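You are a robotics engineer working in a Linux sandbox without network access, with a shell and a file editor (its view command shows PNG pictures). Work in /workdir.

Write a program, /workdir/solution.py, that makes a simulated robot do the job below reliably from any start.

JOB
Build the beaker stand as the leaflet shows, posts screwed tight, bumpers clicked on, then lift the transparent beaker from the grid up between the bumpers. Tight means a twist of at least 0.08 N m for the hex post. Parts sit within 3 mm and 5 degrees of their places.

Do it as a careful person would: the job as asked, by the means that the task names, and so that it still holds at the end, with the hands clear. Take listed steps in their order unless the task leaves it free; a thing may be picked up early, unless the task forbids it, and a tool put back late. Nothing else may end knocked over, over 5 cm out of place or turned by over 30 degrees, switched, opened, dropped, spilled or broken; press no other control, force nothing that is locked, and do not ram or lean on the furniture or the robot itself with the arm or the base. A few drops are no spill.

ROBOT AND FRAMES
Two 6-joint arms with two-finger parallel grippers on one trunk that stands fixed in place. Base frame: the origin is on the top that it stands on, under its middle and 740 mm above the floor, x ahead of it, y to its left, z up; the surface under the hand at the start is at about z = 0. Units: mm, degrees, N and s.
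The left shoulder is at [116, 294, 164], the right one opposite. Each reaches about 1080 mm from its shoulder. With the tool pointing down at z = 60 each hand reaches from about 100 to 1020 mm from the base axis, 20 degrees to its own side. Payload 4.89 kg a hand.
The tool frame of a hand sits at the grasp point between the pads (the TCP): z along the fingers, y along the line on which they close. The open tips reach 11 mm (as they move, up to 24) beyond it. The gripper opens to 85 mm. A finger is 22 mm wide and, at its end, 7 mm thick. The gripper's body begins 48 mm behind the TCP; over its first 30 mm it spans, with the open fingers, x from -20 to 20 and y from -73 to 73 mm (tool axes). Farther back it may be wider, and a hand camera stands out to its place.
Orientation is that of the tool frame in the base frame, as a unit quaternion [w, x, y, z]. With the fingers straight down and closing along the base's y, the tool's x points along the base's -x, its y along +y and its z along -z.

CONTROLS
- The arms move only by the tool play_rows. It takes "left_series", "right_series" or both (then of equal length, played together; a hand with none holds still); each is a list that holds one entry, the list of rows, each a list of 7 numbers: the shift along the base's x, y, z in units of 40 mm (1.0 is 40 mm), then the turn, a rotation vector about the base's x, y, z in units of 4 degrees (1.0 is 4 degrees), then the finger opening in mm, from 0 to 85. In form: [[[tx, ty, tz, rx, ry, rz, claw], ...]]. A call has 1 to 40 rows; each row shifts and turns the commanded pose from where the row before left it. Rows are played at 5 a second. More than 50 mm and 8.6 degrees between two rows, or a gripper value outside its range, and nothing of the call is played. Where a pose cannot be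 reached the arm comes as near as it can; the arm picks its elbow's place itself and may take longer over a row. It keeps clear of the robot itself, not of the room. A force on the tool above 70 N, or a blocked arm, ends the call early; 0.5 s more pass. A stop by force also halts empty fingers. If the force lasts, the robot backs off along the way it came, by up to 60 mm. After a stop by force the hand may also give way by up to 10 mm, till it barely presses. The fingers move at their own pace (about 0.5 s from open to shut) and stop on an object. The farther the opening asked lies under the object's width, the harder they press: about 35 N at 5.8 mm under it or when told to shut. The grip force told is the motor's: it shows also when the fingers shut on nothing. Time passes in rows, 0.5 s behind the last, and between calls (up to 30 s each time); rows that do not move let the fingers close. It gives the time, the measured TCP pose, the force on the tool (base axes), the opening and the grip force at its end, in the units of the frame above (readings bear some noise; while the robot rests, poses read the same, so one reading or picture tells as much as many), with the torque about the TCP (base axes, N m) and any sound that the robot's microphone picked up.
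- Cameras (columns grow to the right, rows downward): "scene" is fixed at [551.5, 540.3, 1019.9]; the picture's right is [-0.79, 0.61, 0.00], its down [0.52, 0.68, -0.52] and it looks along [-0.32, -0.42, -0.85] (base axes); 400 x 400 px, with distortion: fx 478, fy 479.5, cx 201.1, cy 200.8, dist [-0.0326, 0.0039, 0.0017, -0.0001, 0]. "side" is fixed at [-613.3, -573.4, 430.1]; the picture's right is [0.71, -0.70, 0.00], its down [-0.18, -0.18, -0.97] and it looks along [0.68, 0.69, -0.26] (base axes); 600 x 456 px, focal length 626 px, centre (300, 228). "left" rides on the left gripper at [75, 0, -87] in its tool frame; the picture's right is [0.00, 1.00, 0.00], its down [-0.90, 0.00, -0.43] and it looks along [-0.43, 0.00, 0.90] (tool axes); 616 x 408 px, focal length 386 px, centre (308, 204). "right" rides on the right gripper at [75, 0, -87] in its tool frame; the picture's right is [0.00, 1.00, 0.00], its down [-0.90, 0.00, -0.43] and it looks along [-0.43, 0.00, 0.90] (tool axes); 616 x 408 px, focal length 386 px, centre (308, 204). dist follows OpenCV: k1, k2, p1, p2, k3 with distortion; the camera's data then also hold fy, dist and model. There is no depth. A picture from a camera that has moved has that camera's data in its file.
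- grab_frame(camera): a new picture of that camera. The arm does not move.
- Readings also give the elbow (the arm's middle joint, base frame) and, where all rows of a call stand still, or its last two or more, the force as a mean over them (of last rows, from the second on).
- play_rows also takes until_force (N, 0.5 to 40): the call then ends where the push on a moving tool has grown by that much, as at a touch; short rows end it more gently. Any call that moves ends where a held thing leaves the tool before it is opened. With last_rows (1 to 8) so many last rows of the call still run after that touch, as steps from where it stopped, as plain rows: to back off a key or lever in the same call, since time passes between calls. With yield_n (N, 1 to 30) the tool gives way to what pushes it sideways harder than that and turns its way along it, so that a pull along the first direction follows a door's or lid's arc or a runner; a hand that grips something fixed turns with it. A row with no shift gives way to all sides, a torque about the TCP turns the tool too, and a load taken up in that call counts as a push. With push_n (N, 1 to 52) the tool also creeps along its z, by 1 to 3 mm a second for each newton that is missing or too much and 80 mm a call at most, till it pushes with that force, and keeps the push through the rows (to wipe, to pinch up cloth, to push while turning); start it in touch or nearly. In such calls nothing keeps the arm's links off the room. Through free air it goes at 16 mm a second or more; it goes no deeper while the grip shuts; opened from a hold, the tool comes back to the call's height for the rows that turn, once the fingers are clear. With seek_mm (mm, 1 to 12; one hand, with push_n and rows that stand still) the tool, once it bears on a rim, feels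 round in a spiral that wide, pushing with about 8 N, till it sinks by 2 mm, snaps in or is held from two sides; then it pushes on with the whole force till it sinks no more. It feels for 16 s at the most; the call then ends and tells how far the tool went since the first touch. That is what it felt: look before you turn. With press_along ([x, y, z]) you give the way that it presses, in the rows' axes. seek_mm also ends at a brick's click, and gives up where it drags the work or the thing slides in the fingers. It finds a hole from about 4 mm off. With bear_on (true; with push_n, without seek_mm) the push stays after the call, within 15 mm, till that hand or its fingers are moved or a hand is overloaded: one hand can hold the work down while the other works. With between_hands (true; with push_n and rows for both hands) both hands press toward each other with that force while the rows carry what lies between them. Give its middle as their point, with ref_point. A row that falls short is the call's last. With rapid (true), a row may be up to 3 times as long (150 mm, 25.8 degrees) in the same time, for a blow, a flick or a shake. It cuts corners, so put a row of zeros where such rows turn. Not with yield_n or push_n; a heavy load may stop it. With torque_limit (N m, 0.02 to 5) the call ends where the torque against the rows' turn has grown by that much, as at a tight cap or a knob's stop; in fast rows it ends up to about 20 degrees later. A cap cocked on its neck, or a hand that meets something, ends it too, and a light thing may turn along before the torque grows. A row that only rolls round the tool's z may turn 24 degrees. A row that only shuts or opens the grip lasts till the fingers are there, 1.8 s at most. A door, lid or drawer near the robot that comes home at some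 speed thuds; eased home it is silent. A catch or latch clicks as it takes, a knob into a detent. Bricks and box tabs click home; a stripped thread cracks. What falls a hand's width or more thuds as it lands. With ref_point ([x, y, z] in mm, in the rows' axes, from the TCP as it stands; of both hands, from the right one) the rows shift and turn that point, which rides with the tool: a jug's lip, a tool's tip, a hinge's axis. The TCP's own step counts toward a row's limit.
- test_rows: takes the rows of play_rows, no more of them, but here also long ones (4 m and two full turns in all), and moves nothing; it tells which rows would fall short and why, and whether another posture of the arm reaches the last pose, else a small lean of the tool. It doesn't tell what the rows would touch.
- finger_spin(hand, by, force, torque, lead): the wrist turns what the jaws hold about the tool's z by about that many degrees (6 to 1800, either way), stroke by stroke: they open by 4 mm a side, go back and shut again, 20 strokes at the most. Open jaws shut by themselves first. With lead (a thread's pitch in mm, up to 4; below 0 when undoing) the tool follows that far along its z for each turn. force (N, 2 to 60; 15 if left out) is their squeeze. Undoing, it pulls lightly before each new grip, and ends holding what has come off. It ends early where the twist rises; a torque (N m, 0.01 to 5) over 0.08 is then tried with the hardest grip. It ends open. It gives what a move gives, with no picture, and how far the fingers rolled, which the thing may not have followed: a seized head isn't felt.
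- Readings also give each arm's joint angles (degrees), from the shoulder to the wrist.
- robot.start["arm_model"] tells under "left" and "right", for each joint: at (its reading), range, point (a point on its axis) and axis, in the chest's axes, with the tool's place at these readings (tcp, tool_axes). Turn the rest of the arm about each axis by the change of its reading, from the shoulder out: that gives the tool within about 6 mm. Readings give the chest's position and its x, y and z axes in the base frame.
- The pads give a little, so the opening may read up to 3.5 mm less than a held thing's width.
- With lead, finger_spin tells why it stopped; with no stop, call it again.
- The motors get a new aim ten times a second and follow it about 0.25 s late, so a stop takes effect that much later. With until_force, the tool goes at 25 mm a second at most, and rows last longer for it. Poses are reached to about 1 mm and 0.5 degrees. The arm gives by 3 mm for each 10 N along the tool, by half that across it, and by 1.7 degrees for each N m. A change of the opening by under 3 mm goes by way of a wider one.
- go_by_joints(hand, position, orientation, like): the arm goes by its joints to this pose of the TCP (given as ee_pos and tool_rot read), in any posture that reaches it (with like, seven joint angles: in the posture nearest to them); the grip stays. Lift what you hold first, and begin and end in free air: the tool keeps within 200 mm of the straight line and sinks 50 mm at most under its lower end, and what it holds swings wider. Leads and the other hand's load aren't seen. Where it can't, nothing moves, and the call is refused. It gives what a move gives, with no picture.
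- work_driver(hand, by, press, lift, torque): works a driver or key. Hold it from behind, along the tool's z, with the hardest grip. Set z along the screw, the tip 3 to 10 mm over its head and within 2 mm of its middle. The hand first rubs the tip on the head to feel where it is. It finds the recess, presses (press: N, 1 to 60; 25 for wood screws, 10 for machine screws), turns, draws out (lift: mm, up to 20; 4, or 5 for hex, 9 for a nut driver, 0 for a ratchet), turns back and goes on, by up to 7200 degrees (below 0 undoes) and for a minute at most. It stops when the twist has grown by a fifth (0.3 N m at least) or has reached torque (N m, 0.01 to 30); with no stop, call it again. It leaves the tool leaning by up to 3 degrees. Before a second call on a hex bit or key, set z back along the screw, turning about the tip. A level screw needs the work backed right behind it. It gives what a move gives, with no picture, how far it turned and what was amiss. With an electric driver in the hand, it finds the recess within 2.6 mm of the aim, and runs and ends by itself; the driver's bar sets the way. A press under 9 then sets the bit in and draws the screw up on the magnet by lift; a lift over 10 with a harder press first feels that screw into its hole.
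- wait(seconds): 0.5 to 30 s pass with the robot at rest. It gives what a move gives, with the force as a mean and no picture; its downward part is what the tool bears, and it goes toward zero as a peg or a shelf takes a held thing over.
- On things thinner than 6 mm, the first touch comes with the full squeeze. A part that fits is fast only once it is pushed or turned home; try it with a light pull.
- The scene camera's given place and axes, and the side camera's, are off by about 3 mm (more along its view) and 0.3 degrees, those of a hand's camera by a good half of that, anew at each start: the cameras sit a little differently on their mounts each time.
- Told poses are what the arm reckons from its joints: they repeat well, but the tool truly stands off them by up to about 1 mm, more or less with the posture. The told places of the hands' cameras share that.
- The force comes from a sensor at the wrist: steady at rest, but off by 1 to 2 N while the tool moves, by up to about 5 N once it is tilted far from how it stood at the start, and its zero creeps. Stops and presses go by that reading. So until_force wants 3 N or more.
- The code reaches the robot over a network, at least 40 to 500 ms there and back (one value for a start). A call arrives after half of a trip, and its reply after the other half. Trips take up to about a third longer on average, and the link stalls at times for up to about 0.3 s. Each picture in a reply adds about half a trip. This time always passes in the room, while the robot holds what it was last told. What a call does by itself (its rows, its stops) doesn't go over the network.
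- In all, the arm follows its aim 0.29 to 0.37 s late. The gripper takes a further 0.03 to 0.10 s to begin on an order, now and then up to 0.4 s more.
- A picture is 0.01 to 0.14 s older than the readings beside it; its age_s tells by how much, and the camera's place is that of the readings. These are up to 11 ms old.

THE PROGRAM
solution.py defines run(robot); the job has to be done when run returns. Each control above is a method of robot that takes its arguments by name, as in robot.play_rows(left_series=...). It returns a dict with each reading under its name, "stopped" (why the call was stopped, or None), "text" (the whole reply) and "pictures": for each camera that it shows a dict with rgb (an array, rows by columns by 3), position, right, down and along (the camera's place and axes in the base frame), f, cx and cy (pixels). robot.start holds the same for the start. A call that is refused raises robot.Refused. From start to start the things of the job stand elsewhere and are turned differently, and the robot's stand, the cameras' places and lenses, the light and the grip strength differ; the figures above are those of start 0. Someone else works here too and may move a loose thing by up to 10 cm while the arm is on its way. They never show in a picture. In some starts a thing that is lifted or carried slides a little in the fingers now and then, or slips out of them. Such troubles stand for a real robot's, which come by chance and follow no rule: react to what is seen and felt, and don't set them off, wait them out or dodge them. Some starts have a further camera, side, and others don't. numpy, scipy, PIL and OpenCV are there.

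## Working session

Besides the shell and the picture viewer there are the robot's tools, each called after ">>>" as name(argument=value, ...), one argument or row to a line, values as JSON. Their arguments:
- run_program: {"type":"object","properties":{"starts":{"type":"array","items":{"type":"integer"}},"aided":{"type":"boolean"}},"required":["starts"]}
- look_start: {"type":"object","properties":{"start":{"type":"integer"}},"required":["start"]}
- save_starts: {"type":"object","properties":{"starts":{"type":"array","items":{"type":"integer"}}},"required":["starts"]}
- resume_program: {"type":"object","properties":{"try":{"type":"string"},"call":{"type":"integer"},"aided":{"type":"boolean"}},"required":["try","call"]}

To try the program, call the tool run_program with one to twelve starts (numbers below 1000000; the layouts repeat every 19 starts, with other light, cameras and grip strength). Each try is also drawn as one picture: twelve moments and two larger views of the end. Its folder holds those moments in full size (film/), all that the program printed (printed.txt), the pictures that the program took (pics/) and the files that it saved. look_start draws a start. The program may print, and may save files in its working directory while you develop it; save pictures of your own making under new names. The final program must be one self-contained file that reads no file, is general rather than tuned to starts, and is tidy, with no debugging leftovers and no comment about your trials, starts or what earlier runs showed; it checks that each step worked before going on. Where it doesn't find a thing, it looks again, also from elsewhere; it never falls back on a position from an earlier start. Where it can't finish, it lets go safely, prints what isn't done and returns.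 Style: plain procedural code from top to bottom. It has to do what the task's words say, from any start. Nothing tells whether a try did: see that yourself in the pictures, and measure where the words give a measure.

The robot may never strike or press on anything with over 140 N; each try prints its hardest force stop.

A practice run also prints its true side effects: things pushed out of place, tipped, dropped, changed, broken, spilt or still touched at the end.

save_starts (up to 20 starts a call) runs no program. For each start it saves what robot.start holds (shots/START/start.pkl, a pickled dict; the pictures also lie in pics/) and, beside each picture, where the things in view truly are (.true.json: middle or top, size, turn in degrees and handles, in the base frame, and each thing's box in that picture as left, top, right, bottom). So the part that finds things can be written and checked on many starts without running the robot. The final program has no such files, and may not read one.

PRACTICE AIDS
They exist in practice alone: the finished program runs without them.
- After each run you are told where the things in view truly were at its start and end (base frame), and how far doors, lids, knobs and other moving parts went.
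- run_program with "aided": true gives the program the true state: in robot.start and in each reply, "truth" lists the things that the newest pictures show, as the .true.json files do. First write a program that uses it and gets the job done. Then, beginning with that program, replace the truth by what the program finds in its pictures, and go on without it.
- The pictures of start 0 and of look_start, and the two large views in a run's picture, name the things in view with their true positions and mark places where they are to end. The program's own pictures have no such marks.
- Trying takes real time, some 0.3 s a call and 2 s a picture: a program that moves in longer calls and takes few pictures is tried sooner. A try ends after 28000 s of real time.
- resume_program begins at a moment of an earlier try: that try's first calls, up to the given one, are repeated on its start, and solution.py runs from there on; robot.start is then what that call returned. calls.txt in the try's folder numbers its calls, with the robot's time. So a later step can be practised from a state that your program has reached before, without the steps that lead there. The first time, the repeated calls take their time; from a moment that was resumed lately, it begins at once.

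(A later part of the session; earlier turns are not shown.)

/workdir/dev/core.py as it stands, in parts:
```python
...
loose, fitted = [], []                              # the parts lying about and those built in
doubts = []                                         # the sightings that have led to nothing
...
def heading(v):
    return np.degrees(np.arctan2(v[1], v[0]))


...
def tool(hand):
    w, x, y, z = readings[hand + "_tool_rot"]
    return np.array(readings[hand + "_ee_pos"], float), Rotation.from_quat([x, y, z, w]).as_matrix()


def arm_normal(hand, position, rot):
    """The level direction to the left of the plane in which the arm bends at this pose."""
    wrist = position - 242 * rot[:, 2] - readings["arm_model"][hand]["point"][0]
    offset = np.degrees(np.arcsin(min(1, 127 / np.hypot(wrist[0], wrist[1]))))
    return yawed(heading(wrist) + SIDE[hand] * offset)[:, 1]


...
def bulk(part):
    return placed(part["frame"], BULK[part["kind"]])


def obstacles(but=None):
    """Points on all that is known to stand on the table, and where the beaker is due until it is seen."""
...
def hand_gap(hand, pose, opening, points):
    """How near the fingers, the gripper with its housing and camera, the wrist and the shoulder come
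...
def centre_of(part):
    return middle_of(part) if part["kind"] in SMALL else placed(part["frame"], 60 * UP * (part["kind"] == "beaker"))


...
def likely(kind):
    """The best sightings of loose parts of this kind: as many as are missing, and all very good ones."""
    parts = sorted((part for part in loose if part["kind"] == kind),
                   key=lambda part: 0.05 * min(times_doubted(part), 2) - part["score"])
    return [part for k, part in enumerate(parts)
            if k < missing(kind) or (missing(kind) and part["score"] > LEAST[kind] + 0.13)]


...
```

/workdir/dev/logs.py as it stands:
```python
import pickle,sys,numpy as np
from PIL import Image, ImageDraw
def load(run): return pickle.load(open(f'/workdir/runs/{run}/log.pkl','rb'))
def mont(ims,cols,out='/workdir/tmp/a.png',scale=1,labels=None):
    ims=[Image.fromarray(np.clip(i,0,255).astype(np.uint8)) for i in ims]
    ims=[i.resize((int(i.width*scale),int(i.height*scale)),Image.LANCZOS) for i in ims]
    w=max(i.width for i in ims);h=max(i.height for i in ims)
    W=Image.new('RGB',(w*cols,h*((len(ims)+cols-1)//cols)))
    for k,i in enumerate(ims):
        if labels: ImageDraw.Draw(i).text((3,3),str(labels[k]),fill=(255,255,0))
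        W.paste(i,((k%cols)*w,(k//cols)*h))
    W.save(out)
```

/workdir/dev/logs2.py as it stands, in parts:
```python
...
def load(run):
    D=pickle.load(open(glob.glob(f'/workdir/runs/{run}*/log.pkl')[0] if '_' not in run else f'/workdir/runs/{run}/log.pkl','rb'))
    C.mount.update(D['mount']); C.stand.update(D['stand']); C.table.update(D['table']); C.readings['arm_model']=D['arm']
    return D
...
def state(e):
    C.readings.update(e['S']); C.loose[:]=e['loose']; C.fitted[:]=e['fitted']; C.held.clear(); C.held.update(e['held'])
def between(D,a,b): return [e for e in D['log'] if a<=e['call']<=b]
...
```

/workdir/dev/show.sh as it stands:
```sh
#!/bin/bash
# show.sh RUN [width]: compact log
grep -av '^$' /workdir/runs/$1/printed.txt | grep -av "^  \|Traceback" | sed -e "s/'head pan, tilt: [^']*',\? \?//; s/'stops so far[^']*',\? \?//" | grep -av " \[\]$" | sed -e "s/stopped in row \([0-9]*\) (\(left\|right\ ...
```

```bash
cd /workdir && dev/show.sh 027_start28 260 | grep -av "resighted\|inhand\|lower\|test" | head -120
```

```text
[58] stand [('left', array([ 268.6, -100.2,   12. ]), np.float64(0.11)), ('right', array([ 267.8, -100. ,   12.7]), np.float64(0.1))]
[58] SURVEY ()
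[117] stock cpu12 pinned deck [ 341.6 -452.9   13.3] t9 y-1 s0.45; plain deck [200.3 211.9  17.2] t10 y-106 s0.43
[117] stock cpu38 beaker [ 267.6 -261.8   90. ] t0 y36 s0.26; pinned deck [ 341.6 -452.9   13.3] t9 y-1 s0.45; plain deck [200.3 211.9  17.2] t10 y-106 s0.43; bumper [161.1 -43.5   9.3] t0 y0 s0.48; bumper [ 135.3 -110.     9.7] t0 y0 s0.46; spacer [411.6  96.
[117] FETCH t121 hex post [296.   44.8  43. ] t0 y29 s0.35
[129] stock cpu46 spacer [404.2 -26.   33.5] t0 y0 s0.44; spacer [411.3  96.1  33.7] t0 y0 s0.44; hex post [235.3  74.4  43.1] t0 y48 s0.38; hex post [295.9  44.7  42.6] t0 y30 s0.36; hex post [366.2  89.6  42.9] t0 y49 s0.34; hex post [185.8  44.6  42.8] t0 y
[135]   hold left [296.2  44.   43.7] lean [-0.3  0. ] yaw -60 hex post [ 0.8  0.  39.1] ax [-0.004, -0.0, -1.0] w18.9
[136]   seat [ 50.8 -50.8]
[143]   seated left [ 319.6 -151.5   53.6] lean [ 0.3 -0.2] yaw -60 off [-0.2  0.3  2.5] False nudge [0. 0. 0.]
[146]    ['screw_tight'] l [319.0, -150.9, 64.6] F [-0.1, 0.4, -0.5] o 28.8 ['fingers rolled: 1040.0', 'strokes: 7']
[147]    ['screw_tight'] l [319.2, -150.9, 64.2] F [-0.1, 0.4, -0.3] o 28.8 ['fingers rolled: 28.0', 'strokes: 2', 'stopped: the twist at the wrist rose to the torque asked for']
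[148] FETCH t286 hex post [185.8  44.6  42.8] t0 y30 s0.34
[160] stock cpu52 bumper [161.  -43.3  10. ] t0 y0 s0.62; hex post [235.5  74.4  43.2] t0 y47 s0.39; hex post [186.   44.7  43.3] t0 y30 s0.38
[166]   hold left [185.7  44.4  44.6] lean [-0.1  0.1] yaw -0 hex post [-0.4  0.  39.3] ax [0.002, -0.0, -1.0] w19.2
[167]   seat [50.8 50.8]
[174]   seated left [319.3 -49.3  54.6] lean [0.2 0.1] yaw -60 off [ 0.3 -0.2  3.3] False nudge [-0.1  0.   0. ]
[177]    ['screw_tight'] l [319.3, -48.9, 66.2] F [0.3, -0.1, -0.4] o 28.8 ['fingers rolled: 1040.0', 'strokes: 7']
[178]    ['screw_tight'] l [319.2, -49.0, 66.0] F [-0.3, 0.4, -0.1] o 28.8 ['fingers rolled: 28.0', 'strokes: 2', 'stopped: the twist at the wrist rose to the torque asked for']
[179] FETCH t422 hex post [235.5  74.4  43.2] t0 y47 s0.39
[191] stock cpu59 hex post [235.5  74.5  42.7] t0 y48 s0.38
[197]   hold left [235.4  74.2  43.2] lean [-0.1 -0.1] yaw -42 hex post [ 0.1  0.  38.5] ax [-0.003, 0.0, -1.0] w19.2
[198]   seat [-50.8 -50.8]
[202] INJECTED DROP hex post row 9
[208]    ['seat'] l [218.3, -152.0, 88.3] F [0.9, -0.1, 0.0] o 19.2 ['the left tool went since the first touch: [0.4, -1.7, -9.1]', 'r3 it sank and bears again, or is held from']
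[208]   seated left [ 218.3 -152.    88.3] lean [-0.5 -0.6] yaw -60 off [ 1.2 -1.8  1.8] False nudge [-0.1  0.2  0. ]
[211]    ['screw_tight'] l [217.9, -151.1, 65.8] F [-0.1, 0.0, -0.5] o 28.8 ['fingers rolled: 1050.0', 'strokes: 7']
[212]    ['screw_tight'] l [217.9, -151.4, 65.6] F [-0.3, 0.3, -0.1] o 28.8 ['fingers rolled: 18.0', 'strokes: 2', 'stopped: the twist at the wrist rose to the torque asked for']
[213] FETCH t566 hex post [366.2  89.6  42.9] t0 y49 s0.34
[225] stock cpu65 spacer [411.6  95.9  33.7] t0 y0 s0.44; spacer [404.4 -25.9  33.7] t0 y0 s0.42; hex post [366.3  89.4  43. ] t0 y49 s0.38
[231]   hold left [366.3  89.3  44.2] lean [-0.2  0.1] yaw 19 hex post [-0.5  0.  39.2] ax [0.003, -0.0, -1.0] w19.2
[232]   seat [-50.8  50.8]
[239]   seated left [217.7 -49.4  54.3] lean [0.4 0. ] yaw -60 off [0.3 0.  2.1] False nudge [-0.  -0.1  0. ]
[242]    ['screw_tight'] l [217.4, -49.3, 66.9] F [0.6, 0.3, -1.0] o 28.8 ['fingers rolled: 1050.0', 'strokes: 7']
[243]    ['screw_tight'] l [217.4, -49.1, 66.8] F [-0.3, 0.6, -0.7] o 28.8 ['fingers rolled: 19.0', 'strokes: 2', 'stopped: the twist at the wrist rose to the torque asked for']
[244]   verify
[256] FETCH t717 plain deck [200.3 211.9  17.2] t10 y-106 s0.43
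[268] stock cpu71 plain deck [200.  212.1  17.5] t10 y-106 s0.49
[274]   hold left [176.4 146.7  39.8] lean [ 0.  -9.5] yaw -16 plain deck [-0.5 67.9 25.9] ax [0.001, -0.002, -1.0] w2.9
[275]   seat [0. 0.]
[279] INJECTED DROP plain deck row 5
Trying again: the plain deck slipped out of the fingers
[279]   recover
[294] stock cpu76 plain deck [ 267.3 -100.    76. ] t0 y180 s0.38; beaker [ 266.4 -261.2   92.3] t0 y29 s0.26; bumper [ 134.6 -109.9   10.2] t0 y0 s0.60; bumper [160.2 -43.3  10.4] t0 y0 s0.57; bumper [  99.3 -220.5   10.5] t0 y0 s0.57; bumper [ 154.4 -184.9  
[294] FETCH t783 plain deck [ 267.3 -100.    76. ] t0 y180 s0.38
[306] stock cpu83 plain deck [ 267.2 -100.3   76.3] t0 y180 s0.39; bumper [159.9 -43.6  10.3] t0 y0 s0.46
[312]   hold right [ 199.  -100.1  102. ] lean [ 0.1 -0.1] yaw 90 plain deck [  0.1 -68.1  25.7] ax [0.004, 0.001, -1.0] w2.9
[314]   verify
[328] FETCH t842 spacer [404.4 -25.9  33.7] t0 y0 s0.42
[340] stock cpu92 spacer [411.6  96.5  33.1] t0 y0 s0.49; spacer [404.3 -26.1  33.2] t0 y0 s0.48
[346]   hold left [404.5 -26.3  37.5] lean [ 0.1 -0.1] yaw -30 spacer [ 0.3 -0.  38.8] ax [-0.001, -0.0, -1.0] w17.9
[347]   seat [ 50.8 -50.8]
[350] INJECTED DROP spacer row 17
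[350]    ['hover_over'] l [319.5, -150.7, 186.3] F [-0.2, 0.9, -0.3] o 0.0 ['heard: thud']
Trying again: the spacer slipped out of the fingers
[350]   recover
[365] stock cpu97 beaker [ 267.9 -261.7   91.6] t0 y36 s0.26; bumper [ 134.7 -109.9   10.7] t0 y0 s0.48; bumper [ 154.3 -185.3   10. ] t0 y0 s0.41; spacer [ 329.5 -241.4   20.9] t90 y-103 s0.25
[365] SURVEY ()
[424] stock cpu106 pinned deck [ 341.9 -453.    13.9] t9 y179 s0.41; beaker [ 267.9 -261.7   91.6] t0 y36 s0.26; bumper [  99.3 -220.5   10.5] t0 y0 s0.57; spacer [411.6  96.5  33.1] t0 y0 s0.49; bumper [ 134.7 -109.9   10.7] t0 y0 s0.48; spacer [455.  185.2  
[424] stock cpu119 beaker [ 267.7 -262.5   91.4] t0 y35 s0.28; pinned deck [ 341.9 -453.    13.9] t9 y179 s0.41; spacer [455.3 185.5  32.7] t0 y0 s0.47; bumper [ 134.9 -110.2   10.7] t0 y0 s0.46; spacer [411.8  96.4  34. ] t0 y0 s0.44; bumper [160.5 -43.3   9.
[424] FETCH t959 spacer [ 58.4 -67.9  35.6] t0 y0 s0.39
[438] stock cpu124 bumper [159.9 -43.   11.1] t0 y0 s0.61; bumper [ 134.6 -109.4   11. ] t0 y0 s0.59; spacer [ 57.5 -66.9  34.9] t0 y0 s0.47
[444]   hold right [ 58.5 -69.4  40.2] lean [11.4  3.2] yaw 105 spacer [ 5.5  0.  39.5] ax [-0.206, 0.0, -0.979] w17.9
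[445]   seat [ 50.8 -50.8]
[452]   seated right [ 320.9 -149.   116.3] lean [-8.5  8.4] yaw -135 off [ 0.3 -0.3  0.7] False nudge [0. 0. 0.]
[454] FETCH t1039 spacer [411.8  96.4  34. ] t0 y0 s0.44
[468] stock cpu131 spacer [454.7 185.   33.8] t0 y0 s0.50; spacer [411.7  95.9  33.3] t0 y0 s0.48
[474]   hold left [412.   95.7  37.5] lean [ 0.2 -0.3] yaw -30 spacer [ 0.5 -0.  38.7] ax [-0.003, 0.0, -1.0] w17.9
[475]   seat [50.8 50.8]
[482]   seated left [319.4 -49.3 113.4] lean [-0.3  0.1] yaw -44 off [-0.2 -0.  -0.3] False nudge [-0.2  0.2  0. ]
[484] FETCH t1097 spacer [454.7 185.   33.8] t0 y0 s0.50
[496] stock cpu135 spacer [454.6 184.9  33.6] t0 y0 s0.47
[502]   hold left [455.2 184.9  38.5] lean [-0.2 -0.1] yaw -15 spacer [ 0.7 -0.  39.4] ax [-0.003, 0.0, -1.0] w17.9
[503]   seat [-50.8 -50.8]
[510]   seated left [ 217.6 -150.9  114.5] lean [-0.2 -0.4] yaw -45 off [-0.3  0.4  0.1] False nudge [-0.2  0.2  0. ]
[512] SURVEY ()
[567] stock cpu150 pinned deck [ 341.7 -452.8   13.7] t9 y-1 s0.43; beaker [ 267.7 -262.5   91.4] t0 y35 s0.28; bumper [159.9 -43.   11.1] t0 y0 s0.61; bumper [ 134.6 -109.4   11. ] t0 y0 s0.59; bumper [ 155.2 -185.1    9.3] t0 y0 s0.42; bumper [  99.5 -220.9 
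[567] stock cpu161 pinned deck [ 341.7 -452.8   13.7] t9 y-1 s0.43; beaker [ 267.7 -262.5   91.4] t0 y35 s0.28; bumper [161.  -43.7   9.2] t0 y0 s0.58; bumper [ 135.6 -110.2    9.5] t0 y0 s0.56; bumper [ 155.4 -185.4    9.3] t0 y0 s0.52; bumper [ 100.3 -220.8 
[567] SURVEY ()
[628] stock cpu172 pinned deck [ 341.6 -452.9   13.8] t9 y179 s0.43; beaker [ 267.7 -262.5   91.4] t0 y35 s0.28; bumper [161.  -43.7   9.2] t0 y0 s0.58; bumper [ 135.6 -110.2    9.5] t0 y0 s0.56; bumper [ 155.4 -185.4    9.3] t0 y0 s0.52; bumper [ 100.3 -220.8
[628] stock cpu186 beaker [ 269.1 -261.3   90.8] t0 y37 s0.27; pinned deck [ 341.6 -452.9   13.8] t9 y179 s0.43; bumper [161.2 -43.3   9.3] t0 y0 s0.47; bumper [ 135.6 -110.1    9.2] t0 y0 s0.45; bumper [ 155.5 -185.1    9.1] t0 y0 s0.42; bumper [ 100.4 -220.8
[628] FETCH t1276 spacer [ 328.8 -240.8   20.6] t89 y88 s0.24
[642] stock cpu190 beaker [ 268.8 -259.4   86.5] t0 y40 s0.18; beaker [ 269.1 -261.3   90.8] t0 y37 s0.27; spacer [ 327.7 -248.8    8.1] t107 y-95 s0.23
Trying again: a closer look shows no spacer there
[642]   recover
[643] SURVEY ()
[702] stock cpu204 pinned deck [ 341.9 -453.1   13.7] t9 y179 s0.43; beaker [ 268.8 -259.4   86.5] t0 y40 s0.18; beaker [ 269.1 -261.3   90.8] t0 y37 s0.27; bumper [161.2 -43.3   9.3] t0 y0 s0.47; bumper [ 135.6 -110.1    9.2] t0 y0 s0.45; bumper [ 155.5 -185.
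[702] stock cpu217 beaker [ 269.1 -261.7   91.5] t0 y37 s0.31; pinned deck [ 341.9 -453.1   13.7] t9 y179 s0.43; bumper [ 134.4 -110.2   10.7] t0 y0 s0.42; bumper [ 155.4 -185.2    9.1] t0 y0 s0.41; bumper [159.8 -43.6  10.6] t0 y0 s0.38; bumper [  99.4 -221. 
[702] FETCH t1380 spacer [ 329.5 -240.9   20.6] t89 y83 s0.23
[716] stock cpu220 beaker [ 268.9 -259.8   87.2] t0 y40 s0.19; beaker [ 269.1 -261.7   91.5] t0 y37 s0.31
Trying again: a closer look shows no spacer there
[716]   recover
[717] SURVEY ()
[770] stock cpu235 pinned deck [ 341.9 -453.    13. ] t9 y-1 s0.42; beaker [ 268.9 -259.8   87.2] t0 y40 s0.19; beaker [ 269.1 -261.7   91.5] t0 y37 s0.31; bumper [ 134.4 -110.2   10.7] t0 y0 s0.42; bumper [ 155.4 -185.2    9.1] t0 y0 s0.41; bumper [159.8 -43.
[770] stock cpu248 beaker [ 270.  -261.8   89.9] t0 y37 s0.25; pinned deck [ 341.9 -453.    13. ] t9 y-1 s0.42; bumper [161.  -43.6   9.1] t0 y0 s0.59; bumper [ 135.7 -110.1    9.4] t0 y0 s0.57; bumper [ 155.3 -185.5    9. ] t0 y0 s0.53; bumper [ 100.4 -220.7 
[770] SURVEY ()
[834] stock cpu260 pinned deck [ 341.6 -452.9   13.5] t9 y179 s0.44; beaker [ 270.  -261.8   89.9] t0 y37 s0.25; bumper [161.  -43.6   9.1] t0 y0 s0.59; bumper [ 135.7 -110.1    9.4] t0 y0 s0.57; bumper [ 155.3 -185.5    9. ] t0 y0 s0.53; bumper [ 100.4 -220.7
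[834] stock cpu276 pinned deck [ 341.6 -452.9   13.5] t9 y179 s0.44; beaker [ 270.  -261.8   89.9] t0 y37 s0.25; bumper [161.1 -43.4   9.2] t0 y0 s0.47; bumper [ 135.5 -110.     9.9] t0 y0 s0.45; bumper [ 100.4 -220.6    9.3] t0 y0 s0.37; bumper [ 155.4 -185.1
[834] FETCH t1553 spacer [ 328.8 -240.9   20.8] t89 y85 s0.25
[848] stock cpu279 beaker [ 270.  -261.8   89.9] t0 y37 s0.25; spacer [ 330.9 -241.4   21.3] t89 y84 s0.24
Trying again: a closer look shows no spacer there
[848]   recover
[849] SURVEY ()
[908] stock cpu292 pinned deck [ 341.9 -453.2   13.5] t9 y179 s0.42; beaker [ 270.  -261.8   89.9] t0 y37 s0.25; bumper [161.1 -43.4   9.2] t0 y0 s0.47; bumper [ 135.5 -110.     9.9] t0 y0 s0.45; bumper [ 100.4 -220.6    9.3] t0 y0 s0.37; bumper [ 155.4 -185.1
[908] stock cpu306 beaker [ 271.1 -262.3   91.5] t0 y43 s0.30; pinned deck [ 341.9 -453.2   13.5] t9 y179 s0.42; bumper [ 134.3 -110.1   10.4] t0 y0 s0.43; bumper [ 155.4 -185.1    8.6] t0 y0 s0.39; bumper [160.3 -43.5  10.5] t0 y0 s0.39; bumper [  99.6 -221. 
[908] SURVEY ()
[963] stock cpu318 pinned deck [ 341.8 -452.7   13.2] t9 y-1 s0.41; beaker [ 271.1 -262.3   91.5] t0 y43 s0.30; bumper [ 134.3 -110.1   10.4] t0 y0 s0.43; bumper [ 155.4 -185.1    8.6] t0 y0 s0.39; bumper [160.3 -43.5  10.5] t0 y0 s0.39; bumper [  99.6 -221.  
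[963] stock cpu331 beaker [ 271.6 -261.9   89.7] t0 y43 s0.24; pinned deck [ 341.8 -452.7   13.2] t9 y-1 s0.41; bumper [161.1 -43.4   9.5] t0 y0 s0.59; bumper [ 135.6 -110.1    9.7] t0 y0 s0.56; bumper [ 155.3 -185.3    9.4] t0 y0 s0.53; bumper [ 100.3 -220.8 
[963] SURVEY ()
[1027] stock cpu342 pinned deck [ 341.7 -452.9   13.5] t9 y-1 s0.44; beaker [ 271.6 -261.9   89.7] t0 y43 s0.24; bumper [161.1 -43.4   9.5] t0 y0 s0.59; bumper [ 135.6 -110.1    9.7] t0 y0 s0.56; bumper [ 155.3 -185.3    9.4] t0 y0 s0.53; bumper [ 100.3 -220.8
[1027] stock cpu356 beaker [ 271.2 -261.8   90.6] t0 y43 s0.26; pinned deck [ 341.7 -452.9   13.5] t9 y-1 s0.44; bumper [161.2 -43.4   8.9] t0 y0 s0.46; bumper [ 135.7 -110.     9.1] t0 y0 s0.43; bumper [ 100.5 -220.7    9.1] t0 y0 s0.37; bumper [ 155.5 -185.4
[1027] FETCH t1808 spacer [ 328.7 -240.8   20.5] t89 y90 s0.24
[1041] stock cpu359 beaker [ 271.5 -261.9   92.2] t0 y43 s0.24; beaker [ 271.2 -261.8   90.6] t0 y43 s0.26; spacer [ 329.4 -241.3   21.5] t89 y81 s0.33
[1047]   hold right [ 337.  -241.9   34. ] lean [ 4.3 29.8] yaw -7 spacer [  0.3 -34.8  14.5] ax [0.001, 1.0, 0.004] w68.8
[1048]   put_aside
[1057] FETCH t1890 spacer [ 492.  -376.     9.1] t90 y-60 s0.50
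[1069] stock cpu366 spacer [ 490.  -373.7    9.2] t89 y29 s0.44
[1075]   hold right [ 471.  -384.5   27.2] lean [ 0.7 -0.3] yaw 29 spacer [12.8 -0.  18.2] ax [-1.0, 0.0, 0.0] w17.6
[1076]   hand_over
[1087]   hold left [392.9  42.  216.2] lean [-45.7  -0.2] yaw -91 spacer [-0.3 -0.  55.6] ax [0.003, 0.0, -1.0] w17.9
[1091]   seat [-50.8  50.8]
```

```bash
cd /workdir && grep -a "^\[1254\] stock\|^\[1195\] stock" runs/027_start28/printed.txt | cut -c1-700; cat > tmp/d28.py <<'E'
import sys; sys.path.insert(0,'/workdir/dev')
from logs2 import *
D=load('027_start28')
st=pickle.loads(D['states'][1259])
C.loose[:]=st['loose']; C.fitted[:]=st['fitted']; C.doubts[:]=st['doubts']
for k in C.STEPS:
    for p in C.likely(k): print(k,C.centre_of(p),p['score'])
pts=C.obstacles()
pose=(np.array([480.,-500,380]),C.DOWN)
print(C.hand_gap('right',pose,85,pts))
# beaker truth through time
last=None
for e in D['log']:
    for t in e['truth'] or []:
        if 'beaker' in t['name']:
            cur=(tuple(t['centre']),t['yaw'],t['tilt'])
            if cur!=last: print(e['call'],e['hand'],e['stack'][-1:],cur,e['S']['right_ee_pos'],e['S']['right_joint angles']); last=cur
E
python tmp/d28.py
```

```text
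[1195] stock cpu380 beaker [ 271.2 -261.7   91.4] t0 y43 s0.25; bumper [233.6 -89.6 147.1] t90 y-46 s0.42
[1254] stock cpu381 beaker [ 271.2 -261.7   91.4] t0 y43 s0.25; bumper [233.6 -89.6 147.1] t90 y-46 s0.42; bumper [ 100.5 -220.7    9.1] t0 y0 s0.37; bumper [ 590.3 -545.2   18.8] t88 y-62 s0.29
[1254] stock cpu391 beaker [ 271.3 -262.2   91.7] t0 y43 s0.29; bumper [234.3 -89.5 146.8] t91 y101 s0.42; bumper [ 155.3 -185.     9.8] t0 y0 s0.41; bumper [ 135.2 -110.     9.9] t0 y0 s0.38; bumper [ 114.7 -241.   156.8] t0 y0 s0.32; bumper [  99.7 -221.    13.9] t0 y0 s0.31; bumper [ 590.3 -545.2   18.8] t88 y-62 s0.29
bumper [ 155.3 -185.     9.8] 0.4074056982479831
bumper [ 135.2 -110.     9.9] 0.3753313210568513
bumper [234.3 -89.5 146.8] 0.42440814657983705
bumper [ 114.7 -241.   156.8] 0.31539810211854635
beaker [ 271.3 -262.2   91.7] 0.28588385428123503
-36.06238076152862
8 left ['find_stand'] ((253.0, -273.0, 72.0), 35.0, 0) [480.1, -500.0, 379.9] [-29.0, -11.4, 0.0, 95.4, 84.0, 90.0, -29.1]
527 right ['survey'] ((255.0, -272.0, 72.0), 37.0, 0) [345.2, -460.7, 289.4] [-34.7, -23.1, 0.0, 114.0, 75.5, 91.2, -4.6]
796 right ['survey'] ((258.0, -274.0, 72.0), 43.0, 0) [200.5, -440.5, 289.5] [-37.8, -40.5, 0.0, 122.3, 61.2, 105.3, -34.8]
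```

```bash
cd /workdir && cat > tmp/d28.py <<'E'
import sys; sys.path.insert(0,'/workdir/dev')
from logs2 import *
D=load('027_start28')
for a,b in ((58,90),(365,395),(512,540),(567,600),(643,675),(717,745),(770,805),(849,880),(908,935)):
  print('--')
  for e in between(D,a,b):
    if e['hand']!='right': continue
    state(e)
    bk=[p for p in C.likely('beaker')]
    pts=C.bulk(bk[0]) if bk else C.obstacles()
    T=[(t['centre'],t['yaw']) for t in e['truth'] if 'beaker' in t['name']]
    pose=C.tool('right')
    print(e['call'],e['S']['right_ee_pos'],e['S']['right_joint angles'][:2],'gap %.0f'%C.hand_gap('right',pose,85,pts),'normal %.0f'%C.heading(C.arm_normal('right',*pose)),T)
print(D['arm']['right']['point'],D['arm']['right']['axis'],D['arm']['right']['at'])
E
python tmp/d28.py
```

```text
--
58 [262.3, -146.5, 164.5] [30.6, -20.2] gap 30 normal 122 [([253.0, -273.0, 72.0], 35.0)]
62 [200.4, -269.9, 289.4] [3.4, -32.3] gap 30 normal 95 [([253.0, -273.0, 72.0], 35.0)]
66 [311.9, -270.1, 288.7] [2.6, -16.2] gap 30 normal 94 [([253.0, -273.0, 72.0], 35.0)]
70 [423.6, -270.4, 289.3] [2.0, -1.2] gap 30 normal 93 [([253.0, -273.0, 72.0], 35.0)]
74 [423.8, -440.2, 289.7] [-19.1, -4.3] gap 30 normal 72 [([253.0, -273.0, 72.0], 35.0)]
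78 [311.8, -439.8, 289.2] [-25.3, -21.1] gap 30 normal 66 [([253.0, -273.0, 72.0], 35.0)]
--
365 [333.9, -98.6, 259.1] [31.0, -11.4] gap 30 normal 122 [([253.0, -273.0, 72.0], 35.0)]
369 [182.3, -250.0, 289.7] [18.7, -36.6] gap 30 normal 111 [([253.0, -273.0, 72.0], 35.0)]
373 [294.7, -250.2, 290.2] [12.6, -22.4] gap 30 normal 104 [([253.0, -273.0, 72.0], 35.0)]
377 [406.2, -250.8, 290.1] [9.2, -7.7] gap 30 normal 100 [([253.0, -273.0, 72.0], 35.0)]
381 [405.7, -420.2, 289.8] [-14.9, -14.9] gap 30 normal 76 [([253.0, -273.0, 72.0], 35.0)]
385 [294.2, -420.1, 289.8] [-21.0, -33.0] gap 30 normal 70 [([253.0, -273.0, 72.0], 35.0)]
--
519 [234.4, -289.5, 290.2] [-9.4, -39.9] gap 30 normal 82 [([253.0, -273.0, 72.0], 35.0)]
523 [346.2, -289.9, 290.0] [-6.3, -22.1] gap 30 normal 85 [([253.0, -273.0, 72.0], 35.0)]
527 [345.2, -460.7, 289.4] [-34.7, -23.1] gap 8 normal 56 [([255.0, -272.0, 72.0], 37.0)]
--
573 [200.4, -270.6, 289.5] [3.5, -32.4] gap 30 normal 95 [([255.0, -272.0, 72.0], 37.0)]
577 [312.1, -270.5, 289.0] [2.4, -16.2] gap 30 normal 94 [([255.0, -272.0, 72.0], 37.0)]
581 [424.2, -270.1, 288.8] [2.2, -0.8] gap 30 normal 93 [([255.0, -272.0, 72.0], 37.0)]
585 [423.0, -440.7, 289.9] [-19.3, -4.5] gap 30 normal 72 [([255.0, -272.0, 72.0], 37.0)]
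589 [312.2, -439.6, 289.0] [-25.0, -21.1] gap 30 normal 66 [([255.0, -272.0, 72.0], 37.0)]
--
647 [183.2, -250.4, 290.0] [18.7, -36.4] gap 30 normal 110 [([255.0, -272.0, 72.0], 37.0)]
651 [294.4, -250.8, 289.8] [12.6, -22.4] gap 30 normal 104 [([255.0, -272.0, 72.0], 37.0)]
655 [406.5, -250.6, 290.2] [9.3, -7.7] gap 30 normal 100 [([255.0, -272.0, 72.0], 37.0)]
659 [405.6, -420.5, 289.9] [-14.8, -14.8] gap 30 normal 76 [([255.0, -272.0, 72.0], 37.0)]
663 [294.0, -420.1, 290.0] [-21.0, -32.9] gap 30 normal 70 [([255.0, -272.0, 72.0], 37.0)]
--
722 [234.2, -290.0, 290.1] [-9.5, -40.0] gap 30 normal 82 [([255.0, -272.0, 72.0], 37.0)]
726 [345.8, -290.3, 290.3] [-6.3, -22.2] gap 30 normal 85 [([255.0, -272.0, 72.0], 37.0)]
730 [346.1, -460.0, 289.6] [-34.5, -23.0] gap 11 normal 57 [([255.0, -272.0, 72.0], 37.0)]
--
776 [200.7, -270.7, 288.7] [3.9, -32.3] gap 30 normal 96 [([255.0, -272.0, 72.0], 37.0)]
780 [311.9, -269.8, 289.1] [2.4, -16.4] gap 30 normal 94 [([255.0, -272.0, 72.0], 37.0)]
784 [423.8, -269.9, 289.4] [1.8, -1.1] gap 30 normal 93 [([255.0, -272.0, 72.0], 37.0)]
788 [423.6, -440.6, 289.7] [-19.2, -4.4] gap 30 normal 72 [([255.0, -272.0, 72.0], 37.0)]
792 [312.4, -440.2, 288.7] [-25.0, -20.8] gap 30 normal 66 [([255.0, -272.0, 72.0], 37.0)]
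796 [200.5, -440.5, 289.5] [-37.8, -40.5] gap 7 normal 54 [([258.0, -274.0, 72.0], 43.0)]
--
853 [182.2, -249.8, 289.7] [18.8, -36.2] gap 30 normal 110 [([258.0, -274.0, 72.0], 43.0)]
857 [294.4, -250.5, 289.8] [12.7, -22.5] gap 30 normal 104 [([258.0, -274.0, 72.0], 43.0)]
861 [405.7, -250.0, 289.8] [9.1, -7.8] gap 30 normal 100 [([258.0, -274.0, 72.0], 43.0)]
865 [406.2, -420.7, 290.8] [-14.8, -14.9] gap 30 normal 76 [([258.0, -274.0, 72.0], 43.0)]
869 [293.5, -420.1, 290.1] [-20.9, -32.9] gap 30 normal 71 [([258.0, -274.0, 72.0], 43.0)]
--
915 [233.9, -289.4, 290.2] [-9.5, -40.1] gap 30 normal 82 [([258.0, -274.0, 72.0], 43.0)]
919 [345.8, -290.3, 289.7] [-6.4, -22.2] gap 30 normal 85 [([258.0, -274.0, 72.0], 43.0)]
923 [345.4, -459.8, 289.5] [-34.2, -22.8] gap 18 normal 57 [([258.0, -274.0, 72.0], 43.0)]
[[60.0, -420.0, 0.0], [62.2, -282.0, 0.0], [62.2, -282.0, 0.0], [-12.0, -411.8, 418.9], [376.4, -418.2, 366.1], [378.5, -291.2, 366.1], [478.5, -292.8, 266.1]] [[0.0, 0.0, 1.0], [0.0163, 0.9999, 0.0], [0.0, 0.0, 0.0], [0.0163, 0.9999, 0.0], [-0.0163, -0.9999, 0.0], [-0.9999, 0.0163, -0.0001], [0.0001, -0.0002, -1.0]] [-0.93, -9.77, 0.0, 107.5, 97.74, 90.01, -0.94]
```

```bash
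cd /workdir && dev/show.sh 027_start40 260 | grep -av "resighted\|inhand\|lower\|test\|screw_tight" | sed -n '28,200p' | cut -c1-250
```

```text
[256]   seated right [369.2  51.3  72.1] lean [-0.4  0.3] yaw 60 off [ 0.1 -0.2  3.9] False nudge [0. 0. 0.]
[261] FETCH t560 hex post [234.9 145.5  43.3] t0 y30 s0.41
[275] stock cpu71 bumper [166.4  49.6   9.1] t0 y0 s0.61; hex post [309.1 182.9  42.8] t0 y32 s0.39; hex post [235.  145.7  42.9] t0 y30 s0.38
[281]   hold left [235.2 145.5  43.1] lean [0.1 0.1] yaw -60 hex post [ 0.2 -0.  38.2] ax [0.002, -0.0, -1.0] w18.7
[282]   seat [-50.8 -50.8]
[289]   seated left [266.8 -50.3  53. ] lean [0.4 0. ] yaw -60 off [-0.1  0.6  3.8] False nudge [ 0.1 -0.3  0. ]
[294] FETCH t703 hex post [309.1 182.9  42.8] t0 y32 s0.39
[306] stock cpu77 hex post [309.4 182.9  42.8] t0 y32 s0.36; hex post [289.2 296.4  13.7] t111 y180 s0.21
[312]   hold left [309.8 182.9  43.5] lean [-0.3 -0.3] yaw 2 hex post [ 0.7  0.  38.7] ax [-0.006, 0.0, -1.0] w18.7
[313]   seat [-50.8  50.8]
[320]   seated left [267.1  50.7  53.6] lean [-0.1  0.1] yaw -60 off [0.3 0.2 4.9] False nudge [-0.3 -0.4  0. ]
[325]   verify
[337] FETCH t854 plain deck [284.5 377.1  16.9] t8 y24 s0.49
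[349] stock cpu81 plain deck [284.4 376.8  16.4] t9 y-156 s0.50
[355]   hold left [348.4 406.1  38.8] lean [0.6 4.1] yaw -66 plain deck [ -1.8 -68.8  26.6] ax [0.177, 0.002, -0.984] w2.9
[356]   seat [0. 0.]
[363]   seated left [387.   -2.3 102. ] lean [9.8 0.9] yaw -90 off [0.6 0.1 0.8] False nudge [ 0.1 -0.6  0. ]
[365]   verify
[377] FETCH t925 spacer [429.2  23.7  33.7] t0 y0 s0.47
[389] stock cpu87 spacer [429.2  23.5  33.1] t0 y0 s0.49
[395]   hold left [429.1  23.7  38.5] lean [ 0. -0.] yaw 0 spacer [-0.3 -0.  39.9] ax [0.0, 0.0, -1.0] w18.0
[396]   seat [ 50.8 -50.8]
[400] INJECTED DROP spacer row 5
Trying again: the spacer slipped out of the fingers
[400]   recover
[415] stock cpu91 beaker [ 321.4 -163.8   91.1] t0 y34 s0.29; bumper [191.3 -86.1  11.8] t0 y0 s0.55
[415] SURVEY ()
[445]    ['survey'] l [319.7, 380.6, 289.6] F [0.3, 1.9, -0.9] o 85.2 ['heard: thud, thud']
[474] stock cpu99 pinned deck [ 390.9 -355.5   14.1] t8 y100 s0.45; beaker [ 321.4 -163.8   91.1] t0 y34 s0.29; bumper [166.4  49.6   9.1] t0 y0 s0.61; bumper [191.3 -86.1  11.8] t0 y0 s0.55; bumper [436.  280.   10.5] t0 y90 s0.50; spacer [139.3 -81
[474] stock cpu111 beaker [ 321.2 -163.7   90.2] t0 y34 s0.30; pinned deck [ 390.9 -355.5   14.1] t8 y100 s0.45; bumper [166.5  50.2   9.2] t0 y0 s0.59; bumper [436.  281.1  10. ] t0 y0 s0.58; bumper [190.  -85.5   8.8] t0 y0 s0.57; bumper [ 131.  -1
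[474] FETCH t1042 spacer [139.3 -81.7  33.6] t0 y0 s0.46
[488] stock cpu114 bumper [190.3 -86.1  10.2] t0 y0 s0.58; bumper [ 131.3 -172.7   10.9] t0 y0 s0.56; spacer [139.9 -82.3  34.4] t0 y0 s0.45
[494]   hold right [140.4 -82.5  38.8] lean [ 0.1 -0.2] yaw 60 spacer [ 0.3  0.  38.9] ax [-0.003, 0.0, -1.0] w17.5
[495]   seat [ 50.8 -50.8]
[502]   seated right [369.1 -50.5 114.7] lean [ 0.1 -0.1] yaw 45 off [ 0.1 -0.2  0.2] False nudge [-0.1 -0.   0. ]
[504] FETCH t1118 spacer [120.6  53.7  33.7] t0 y0 s0.46
[518] stock cpu118 bumper [166.6  49.8   9.7] t0 y0 s0.54; spacer [112.8  93.5  33.7] t0 y0 s0.46; spacer [120.7  53.2  33.7] t0 y0 s0.45
[525]   hold left [121.   52.5  38.8] lean [0.1 0.1] yaw -90 spacer [ 0.6 -0.  39.6] ax [0.001, -0.0, -1.0] w18.0
[526]   seat [50.8 50.8]
[533]   seated left [368.7  50.4 115. ] lean [ 0.1 -0. ] yaw -45 off [-0.   0.1  0.4] False nudge [ 0.1 -0.6  0. ]
[535] FETCH t1184 spacer [112.8  93.5  33.7] t0 y0 s0.46
[547] stock cpu121 bumper [166.6  49.5   9.2] t0 y0 s0.59; spacer [112.8  93.4  33.6] t0 y0 s0.50
[554]   hold left [113.2  93.1  38.4] lean [-0.3  0. ] yaw -60 spacer [ 0.7 -0.  39.3] ax [-0.004, -0.0, -1.0] w18.0
[555]   seat [-50.8 -50.8]
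[562]   seated left [267.6 -51.2 114.4] lean [-0.  -0.1] yaw -45 off [ 0.5 -0.   0.1] False nudge [ 0.1 -0.6  0. ]
[564] SURVEY ()
[622] stock cpu133 pinned deck [ 391.  -355.3   14.2] t8 y100 s0.45; beaker [ 321.2 -163.7   90.2] t0 y34 s0.30; bumper [166.6  49.5   9.2] t0 y0 s0.59; bumper [190.3 -86.1  10.2] t0 y0 s0.58; bumper [436.  281.1  10. ] t0 y0 s0.58; bumper [ 131.3 -1
[622] stock cpu147 beaker [ 321.  -163.7   90.8] t0 y34 s0.29; pinned deck [ 391.  -355.3   14.2] t8 y100 s0.45; bumper [436.4 281.1   9.4] t0 y0 s0.60; bumper [166.7  49.9   9.6] t0 y0 s0.58; bumper [ 130.9 -172.6    9.6] t0 y0 s0.55; bumper [190.1 
[622] FETCH t1296 spacer [536.3 503.5  16.5] t114 y-170 s0.24
[634] stock cpu148 spacer [532.3 506.2  11.4] t91 y-179 s0.25
Trying again: a closer look shows no spacer there
[634]   recover
[635] SURVEY ()
[699] stock cpu161 pinned deck [ 390.8 -355.5   13.7] t8 y-80 s0.49; beaker [ 321.  -163.7   90.8] t0 y34 s0.29; bumper [436.4 281.1   9.4] t0 y0 s0.60; bumper [166.7  49.9   9.6] t0 y0 s0.58; bumper [ 130.9 -172.6    9.6] t0 y0 s0.55; bumper [190.1 
[699] stock cpu176 beaker [ 321.  -163.5   90. ] t0 y34 s0.28; pinned deck [ 390.8 -355.5   13.7] t8 y-80 s0.49; bumper [166.7  50.1   9.6] t0 y0 s0.60; bumper [436.2 281.3   9.7] t0 y0 s0.59; bumper [190.1 -85.4   9.2] t0 y0 s0.58; bumper [ 130.8 -1
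[699] FETCH t1399 spacer [532.3 506.2  11.4] t91 y-179 s0.25
[711] stock cpu177 spacer [533.  506.6  12.3] t90 y5 s0.29
Trying again: a closer look shows no spacer there
[711]   recover
[712] FETCH t1443 spacer [533.  506.6  12.3] t90 y5 s0.29
[724] stock cpu179 spacer [532.8 506.5  12.5] t90 y-179 s0.31
Trying again: there is no room to take hold of the spacer
[726]   recover
[726] FETCH t1465 spacer [532.8 506.5  12.5] t90 y-179 s0.31
[738] stock cpu183 spacer [532.8 506.4  12.6] t90 y171 s0.31
Trying again: there is no room to take hold of the spacer
[740]   recover
[740] FETCH t1490 spacer [532.8 506.4  12.6] t90 y171 s0.31
[752] stock cpu186 spacer [533.1 506.9  11.4] t90 y4 s0.29
Trying again: a closer look shows no spacer there
[752]   recover
[753] FETCH t1510 spacer [533.1 506.9  11.4] t90 y4 s0.29
[765] stock cpu188 spacer [532.7 506.8  12.1] t90 y-178 s0.31
Trying again: there is no room to take hold of the spacer
[767]   recover
[767] FETCH t1532 spacer [532.7 506.8  12.1] t90 y-178 s0.31
[779] stock cpu192 spacer [533.  506.6  12.1] t90 y-84 s0.32
Trying again: there is no room to take hold of the spacer
[781]   recover
[781] FETCH t1558 spacer [533.  506.6  12.1] t90 y-84 s0.32
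[793] stock cpu196 spacer [532.8 506.8  11.7] t90 y3 s0.31
Trying again: there is no room to take hold of the spacer
[795]   recover
[795] FETCH t1584 spacer [532.8 506.8  11.7] t90 y3 s0.31
cpu 199 pictures 162 calls 796 rss 1109
RuntimeError: dev cap
```

```bash
cd /workdir && python dev/logs2.py 027_start40 700 740 spacer | cut -c1-200; ls runs/027_start40 runs/027_start40/film | head -30
```

```text
705 [([369.0, 51.0, 110.0], 160.0, 0), ([268.0, -51.0, 110.0], 49.0, 0), ([369.0, -51.0, 110.0], -167.0, 0), ([533.0, 506.0, 13.0], -88.0, 90)]
708 [([369.0, 51.0, 110.0], 160.0, 0), ([268.0, -51.0, 110.0], 49.0, 0), ([369.0, -51.0, 110.0], -167.0, 0), ([533.0, 506.0, 13.0], -88.0, 90)]
711 [([369.0, 51.0, 110.0], 160.0, 0), ([268.0, -51.0, 110.0], 49.0, 0), ([369.0, -51.0, 110.0], -167.0, 0), ([533.0, 506.0, 13.0], -88.0, 90)]
718 [([369.0, 51.0, 110.0], 160.0, 0), ([268.0, -51.0, 110.0], 49.0, 0), ([369.0, -51.0, 110.0], -167.0, 0), ([533.0, 506.0, 13.0], -88.0, 90)]
721 [([369.0, 51.0, 110.0], 160.0, 0), ([268.0, -51.0, 110.0], 49.0, 0), ([369.0, -51.0, 110.0], -167.0, 0), ([533.0, 506.0, 13.0], -88.0, 90)]
724 [([369.0, 51.0, 110.0], 160.0, 0), ([268.0, -51.0, 110.0], 49.0, 0), ([369.0, -51.0, 110.0], -167.0, 0), ([533.0, 506.0, 13.0], -88.0, 90)]
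732 [([369.0, 51.0, 110.0], 160.0, 0), ([268.0, -51.0, 110.0], 49.0, 0), ([369.0, -51.0, 110.0], -167.0, 0), ([533.0, 506.0, 13.0], -88.0, 90)]
735 [([369.0, 51.0, 110.0], 160.0, 0), ([268.0, -51.0, 110.0], 49.0, 0), ([369.0, -51.0, 110.0], -167.0, 0), ([533.0, 506.0, 13.0], -88.0, 90)]
738 [([369.0, 51.0, 110.0], 160.0, 0), ([268.0, -51.0, 110.0], 49.0, 0), ([369.0, -51.0, 110.0], -167.0, 0), ([533.0, 506.0, 13.0], -88.0, 90)]
runs/027_start40:
calls.txt
film
film.png
log.pkl
pics
printed.txt
solution.py

runs/027_start40/film:
00_0s.png
01_39s.png
02_79s.png
03_118s.png
04_199s.png
05_339s.png
06_423s.png
07_679s.png
08_956s.png
09_1180s.png
10_1389s.png
11_1584s.png
```

View /workdir/tmp/a.png

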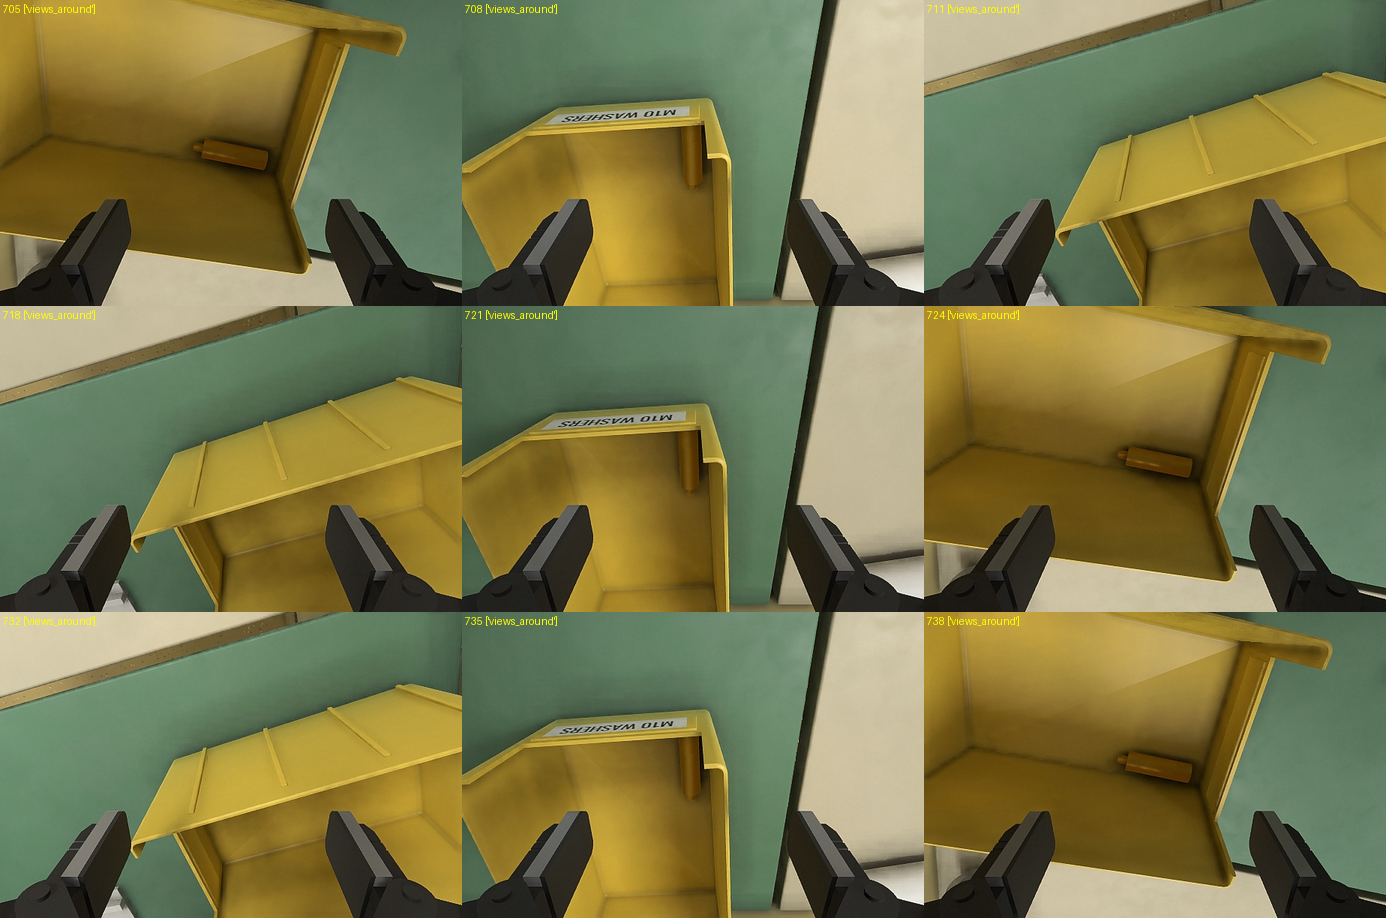

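```bash
cd /workdir && sed -n '396,446p' runs/027_start40/calls.txt | cut -c1-200; python dev/logs2.py 027_start40 396 447 spacer | cut -c1-200; cat > tmp/d.py <<'E'
import sys; sys.path.insert(0,'/workdir/dev')
from logs2 import *
D=load('027_start40')
for e in between(D,390,450): print(e['call'],e['hand'],e['S']['left_ee_pos'],e['S']['left_opening'],e['S']['right_ee_pos'],e['S']['right_opening'])
E
python tmp/d.py
```

```text
396 956.2 s play_rows
397 956.5 s test_rows
398 956.7 s test_rows
399 959.8 s play_rows
400 963.3 s play_rows
401 965.7 s play_rows
402 965.8 s test_rows
403 971.1 s play_rows
404 971.3 s test_rows
405 971.5 s test_rows
406 971.6 s test_rows
407 971.7 s test_rows
408 977.3 s play_rows
409 977.4 s grab_frame
410 977.7 s test_rows
411 982.2 s play_rows
412 982.3 s grab_frame
413 982.6 s test_rows
414 987.1 s play_rows
415 987.2 s grab_frame
416 990.5 s test_rows
417 990.7 s test_rows
418 996.0 s play_rows
419 996.1 s grab_frame
420 996.4 s test_rows
421 996.5 s test_rows
422 999.0 s play_rows
423 999.2 s grab_frame
424 999.4 s test_rows
425 999.6 s test_rows
426 1002.1 s play_rows
427 1002.2 s grab_frame
428 1002.5 s test_rows
429 1002.6 s test_rows
430 1005.3 s play_rows
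431 1005.5 s grab_frame
432 1005.7 s test_rows
433 1005.8 s test_rows
434 1008.4 s play_rows
435 1008.5 s grab_frame
436 1008.7 s test_rows
437 1008.9 s test_rows
438 1011.4 s play_rows
439 1011.5 s grab_frame
440 1011.8 s test_rows
441 1015.7 s play_rows
442 1015.9 s test_rows
443 1016.1 s test_rows
444 1016.3 s test_rows
445 1020.0 s play_rows
446 1020.2 s grab_frame
409 [([121.0, 52.0, 35.0], 115.0, 0), ([113.0, 93.0, 35.0], 34.0, 0), ([140.0, -83.0, 35.0], -152.0, 0), ([480.0, 500.0, 328.0], 5.0, 0)]
412 [([121.0, 52.0, 35.0], 115.0, 0), ([113.0, 93.0, 35.0], 34.0, 0), ([140.0, -83.0, 35.0], -152.0, 0), ([480.0, 500.0, 328.0], 5.0, 0)]
415 [([121.0, 52.0, 35.0], 115.0, 0), ([113.0, 93.0, 35.0], 34.0, 0), ([140.0, -83.0, 35.0], -152.0, 0), ([480.0, 500.0, 328.0], 5.0, 0)]
419 [([121.0, 52.0, 35.0], 115.0, 0), ([113.0, 93.0, 35.0], 34.0, 0), ([140.0, -83.0, 35.0], -152.0, 0), ([480.0, 500.0, 328.0], 6.0, 0)]
423 [([121.0, 52.0, 35.0], 115.0, 0), ([113.0, 93.0, 35.0], 34.0, 0), ([140.0, -83.0, 35.0], -152.0, 0), ([480.0, 499.0, 328.0], 6.0, 0)]
427 [([121.0, 52.0, 35.0], 115.0, 0), ([113.0, 93.0, 35.0], 34.0, 0), ([140.0, -83.0, 35.0], -152.0, 0), ([480.0, 499.0, 328.0], 6.0, 0)]
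431 [([121.0, 52.0, 35.0], 115.0, 0), ([113.0, 93.0, 35.0], 34.0, 0), ([140.0, -83.0, 35.0], -152.0, 0), ([480.0, 499.0, 328.0], 6.0, 0)]
435 [([121.0, 52.0, 35.0], 115.0, 0), ([113.0, 93.0, 35.0], 34.0, 0), ([140.0, -83.0, 35.0], -152.0, 0), ([480.0, 500.0, 328.0], 6.0, 0)]
439 [([121.0, 52.0, 35.0], 115.0, 0), ([113.0, 93.0, 35.0], 34.0, 0), ([140.0, -83.0, 35.0], -152.0, 0), ([480.0, 499.0, 328.0], 6.0, 0)]
446 [([121.0, 52.0, 35.0], 115.0, 0), ([113.0, 93.0, 35.0], 34.0, 0), ([140.0, -83.0, 35.0], -152.0, 0), ([533.0, 506.0, 13.0], -88.0, 90)]
393 left [429.4, 22.6, 122.0] 33.6 [479.3, -499.7, 380.5] 28.8
409 right [478.8, 499.2, 379.7] 7.9 [382.7, -103.8, 259.2] 85.2
412 right [478.8, 499.3, 379.7] 7.9 [314.2, -51.5, 258.7] 85.2
415 right [478.8, 499.3, 379.7] 7.9 [381.0, 0.4, 258.8] 85.2
419 right [478.8, 499.2, 379.7] 7.9 [183.0, -149.3, 289.5] 85.2
423 right [478.8, 499.2, 379.6] 7.9 [319.2, -149.8, 290.5] 85.2
427 right [478.8, 499.2, 379.6] 7.9 [454.4, -148.9, 289.6] 85.2
431 right [479.0, 499.1, 379.6] 7.9 [454.5, -319.5, 290.0] 85.2
435 right [478.8, 499.3, 379.7] 7.9 [319.0, -319.5, 290.5] 85.2
439 right [478.8, 499.2, 379.7] 7.9 [182.1, -319.8, 289.6] 85.2
446 left [319.7, 380.6, 289.6] 85.2 [480.1, -499.5, 379.9] 85.2
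450 left [454.6, 380.6, 290.1] 85.2 [480.1, -499.5, 379.9] 85.2
```

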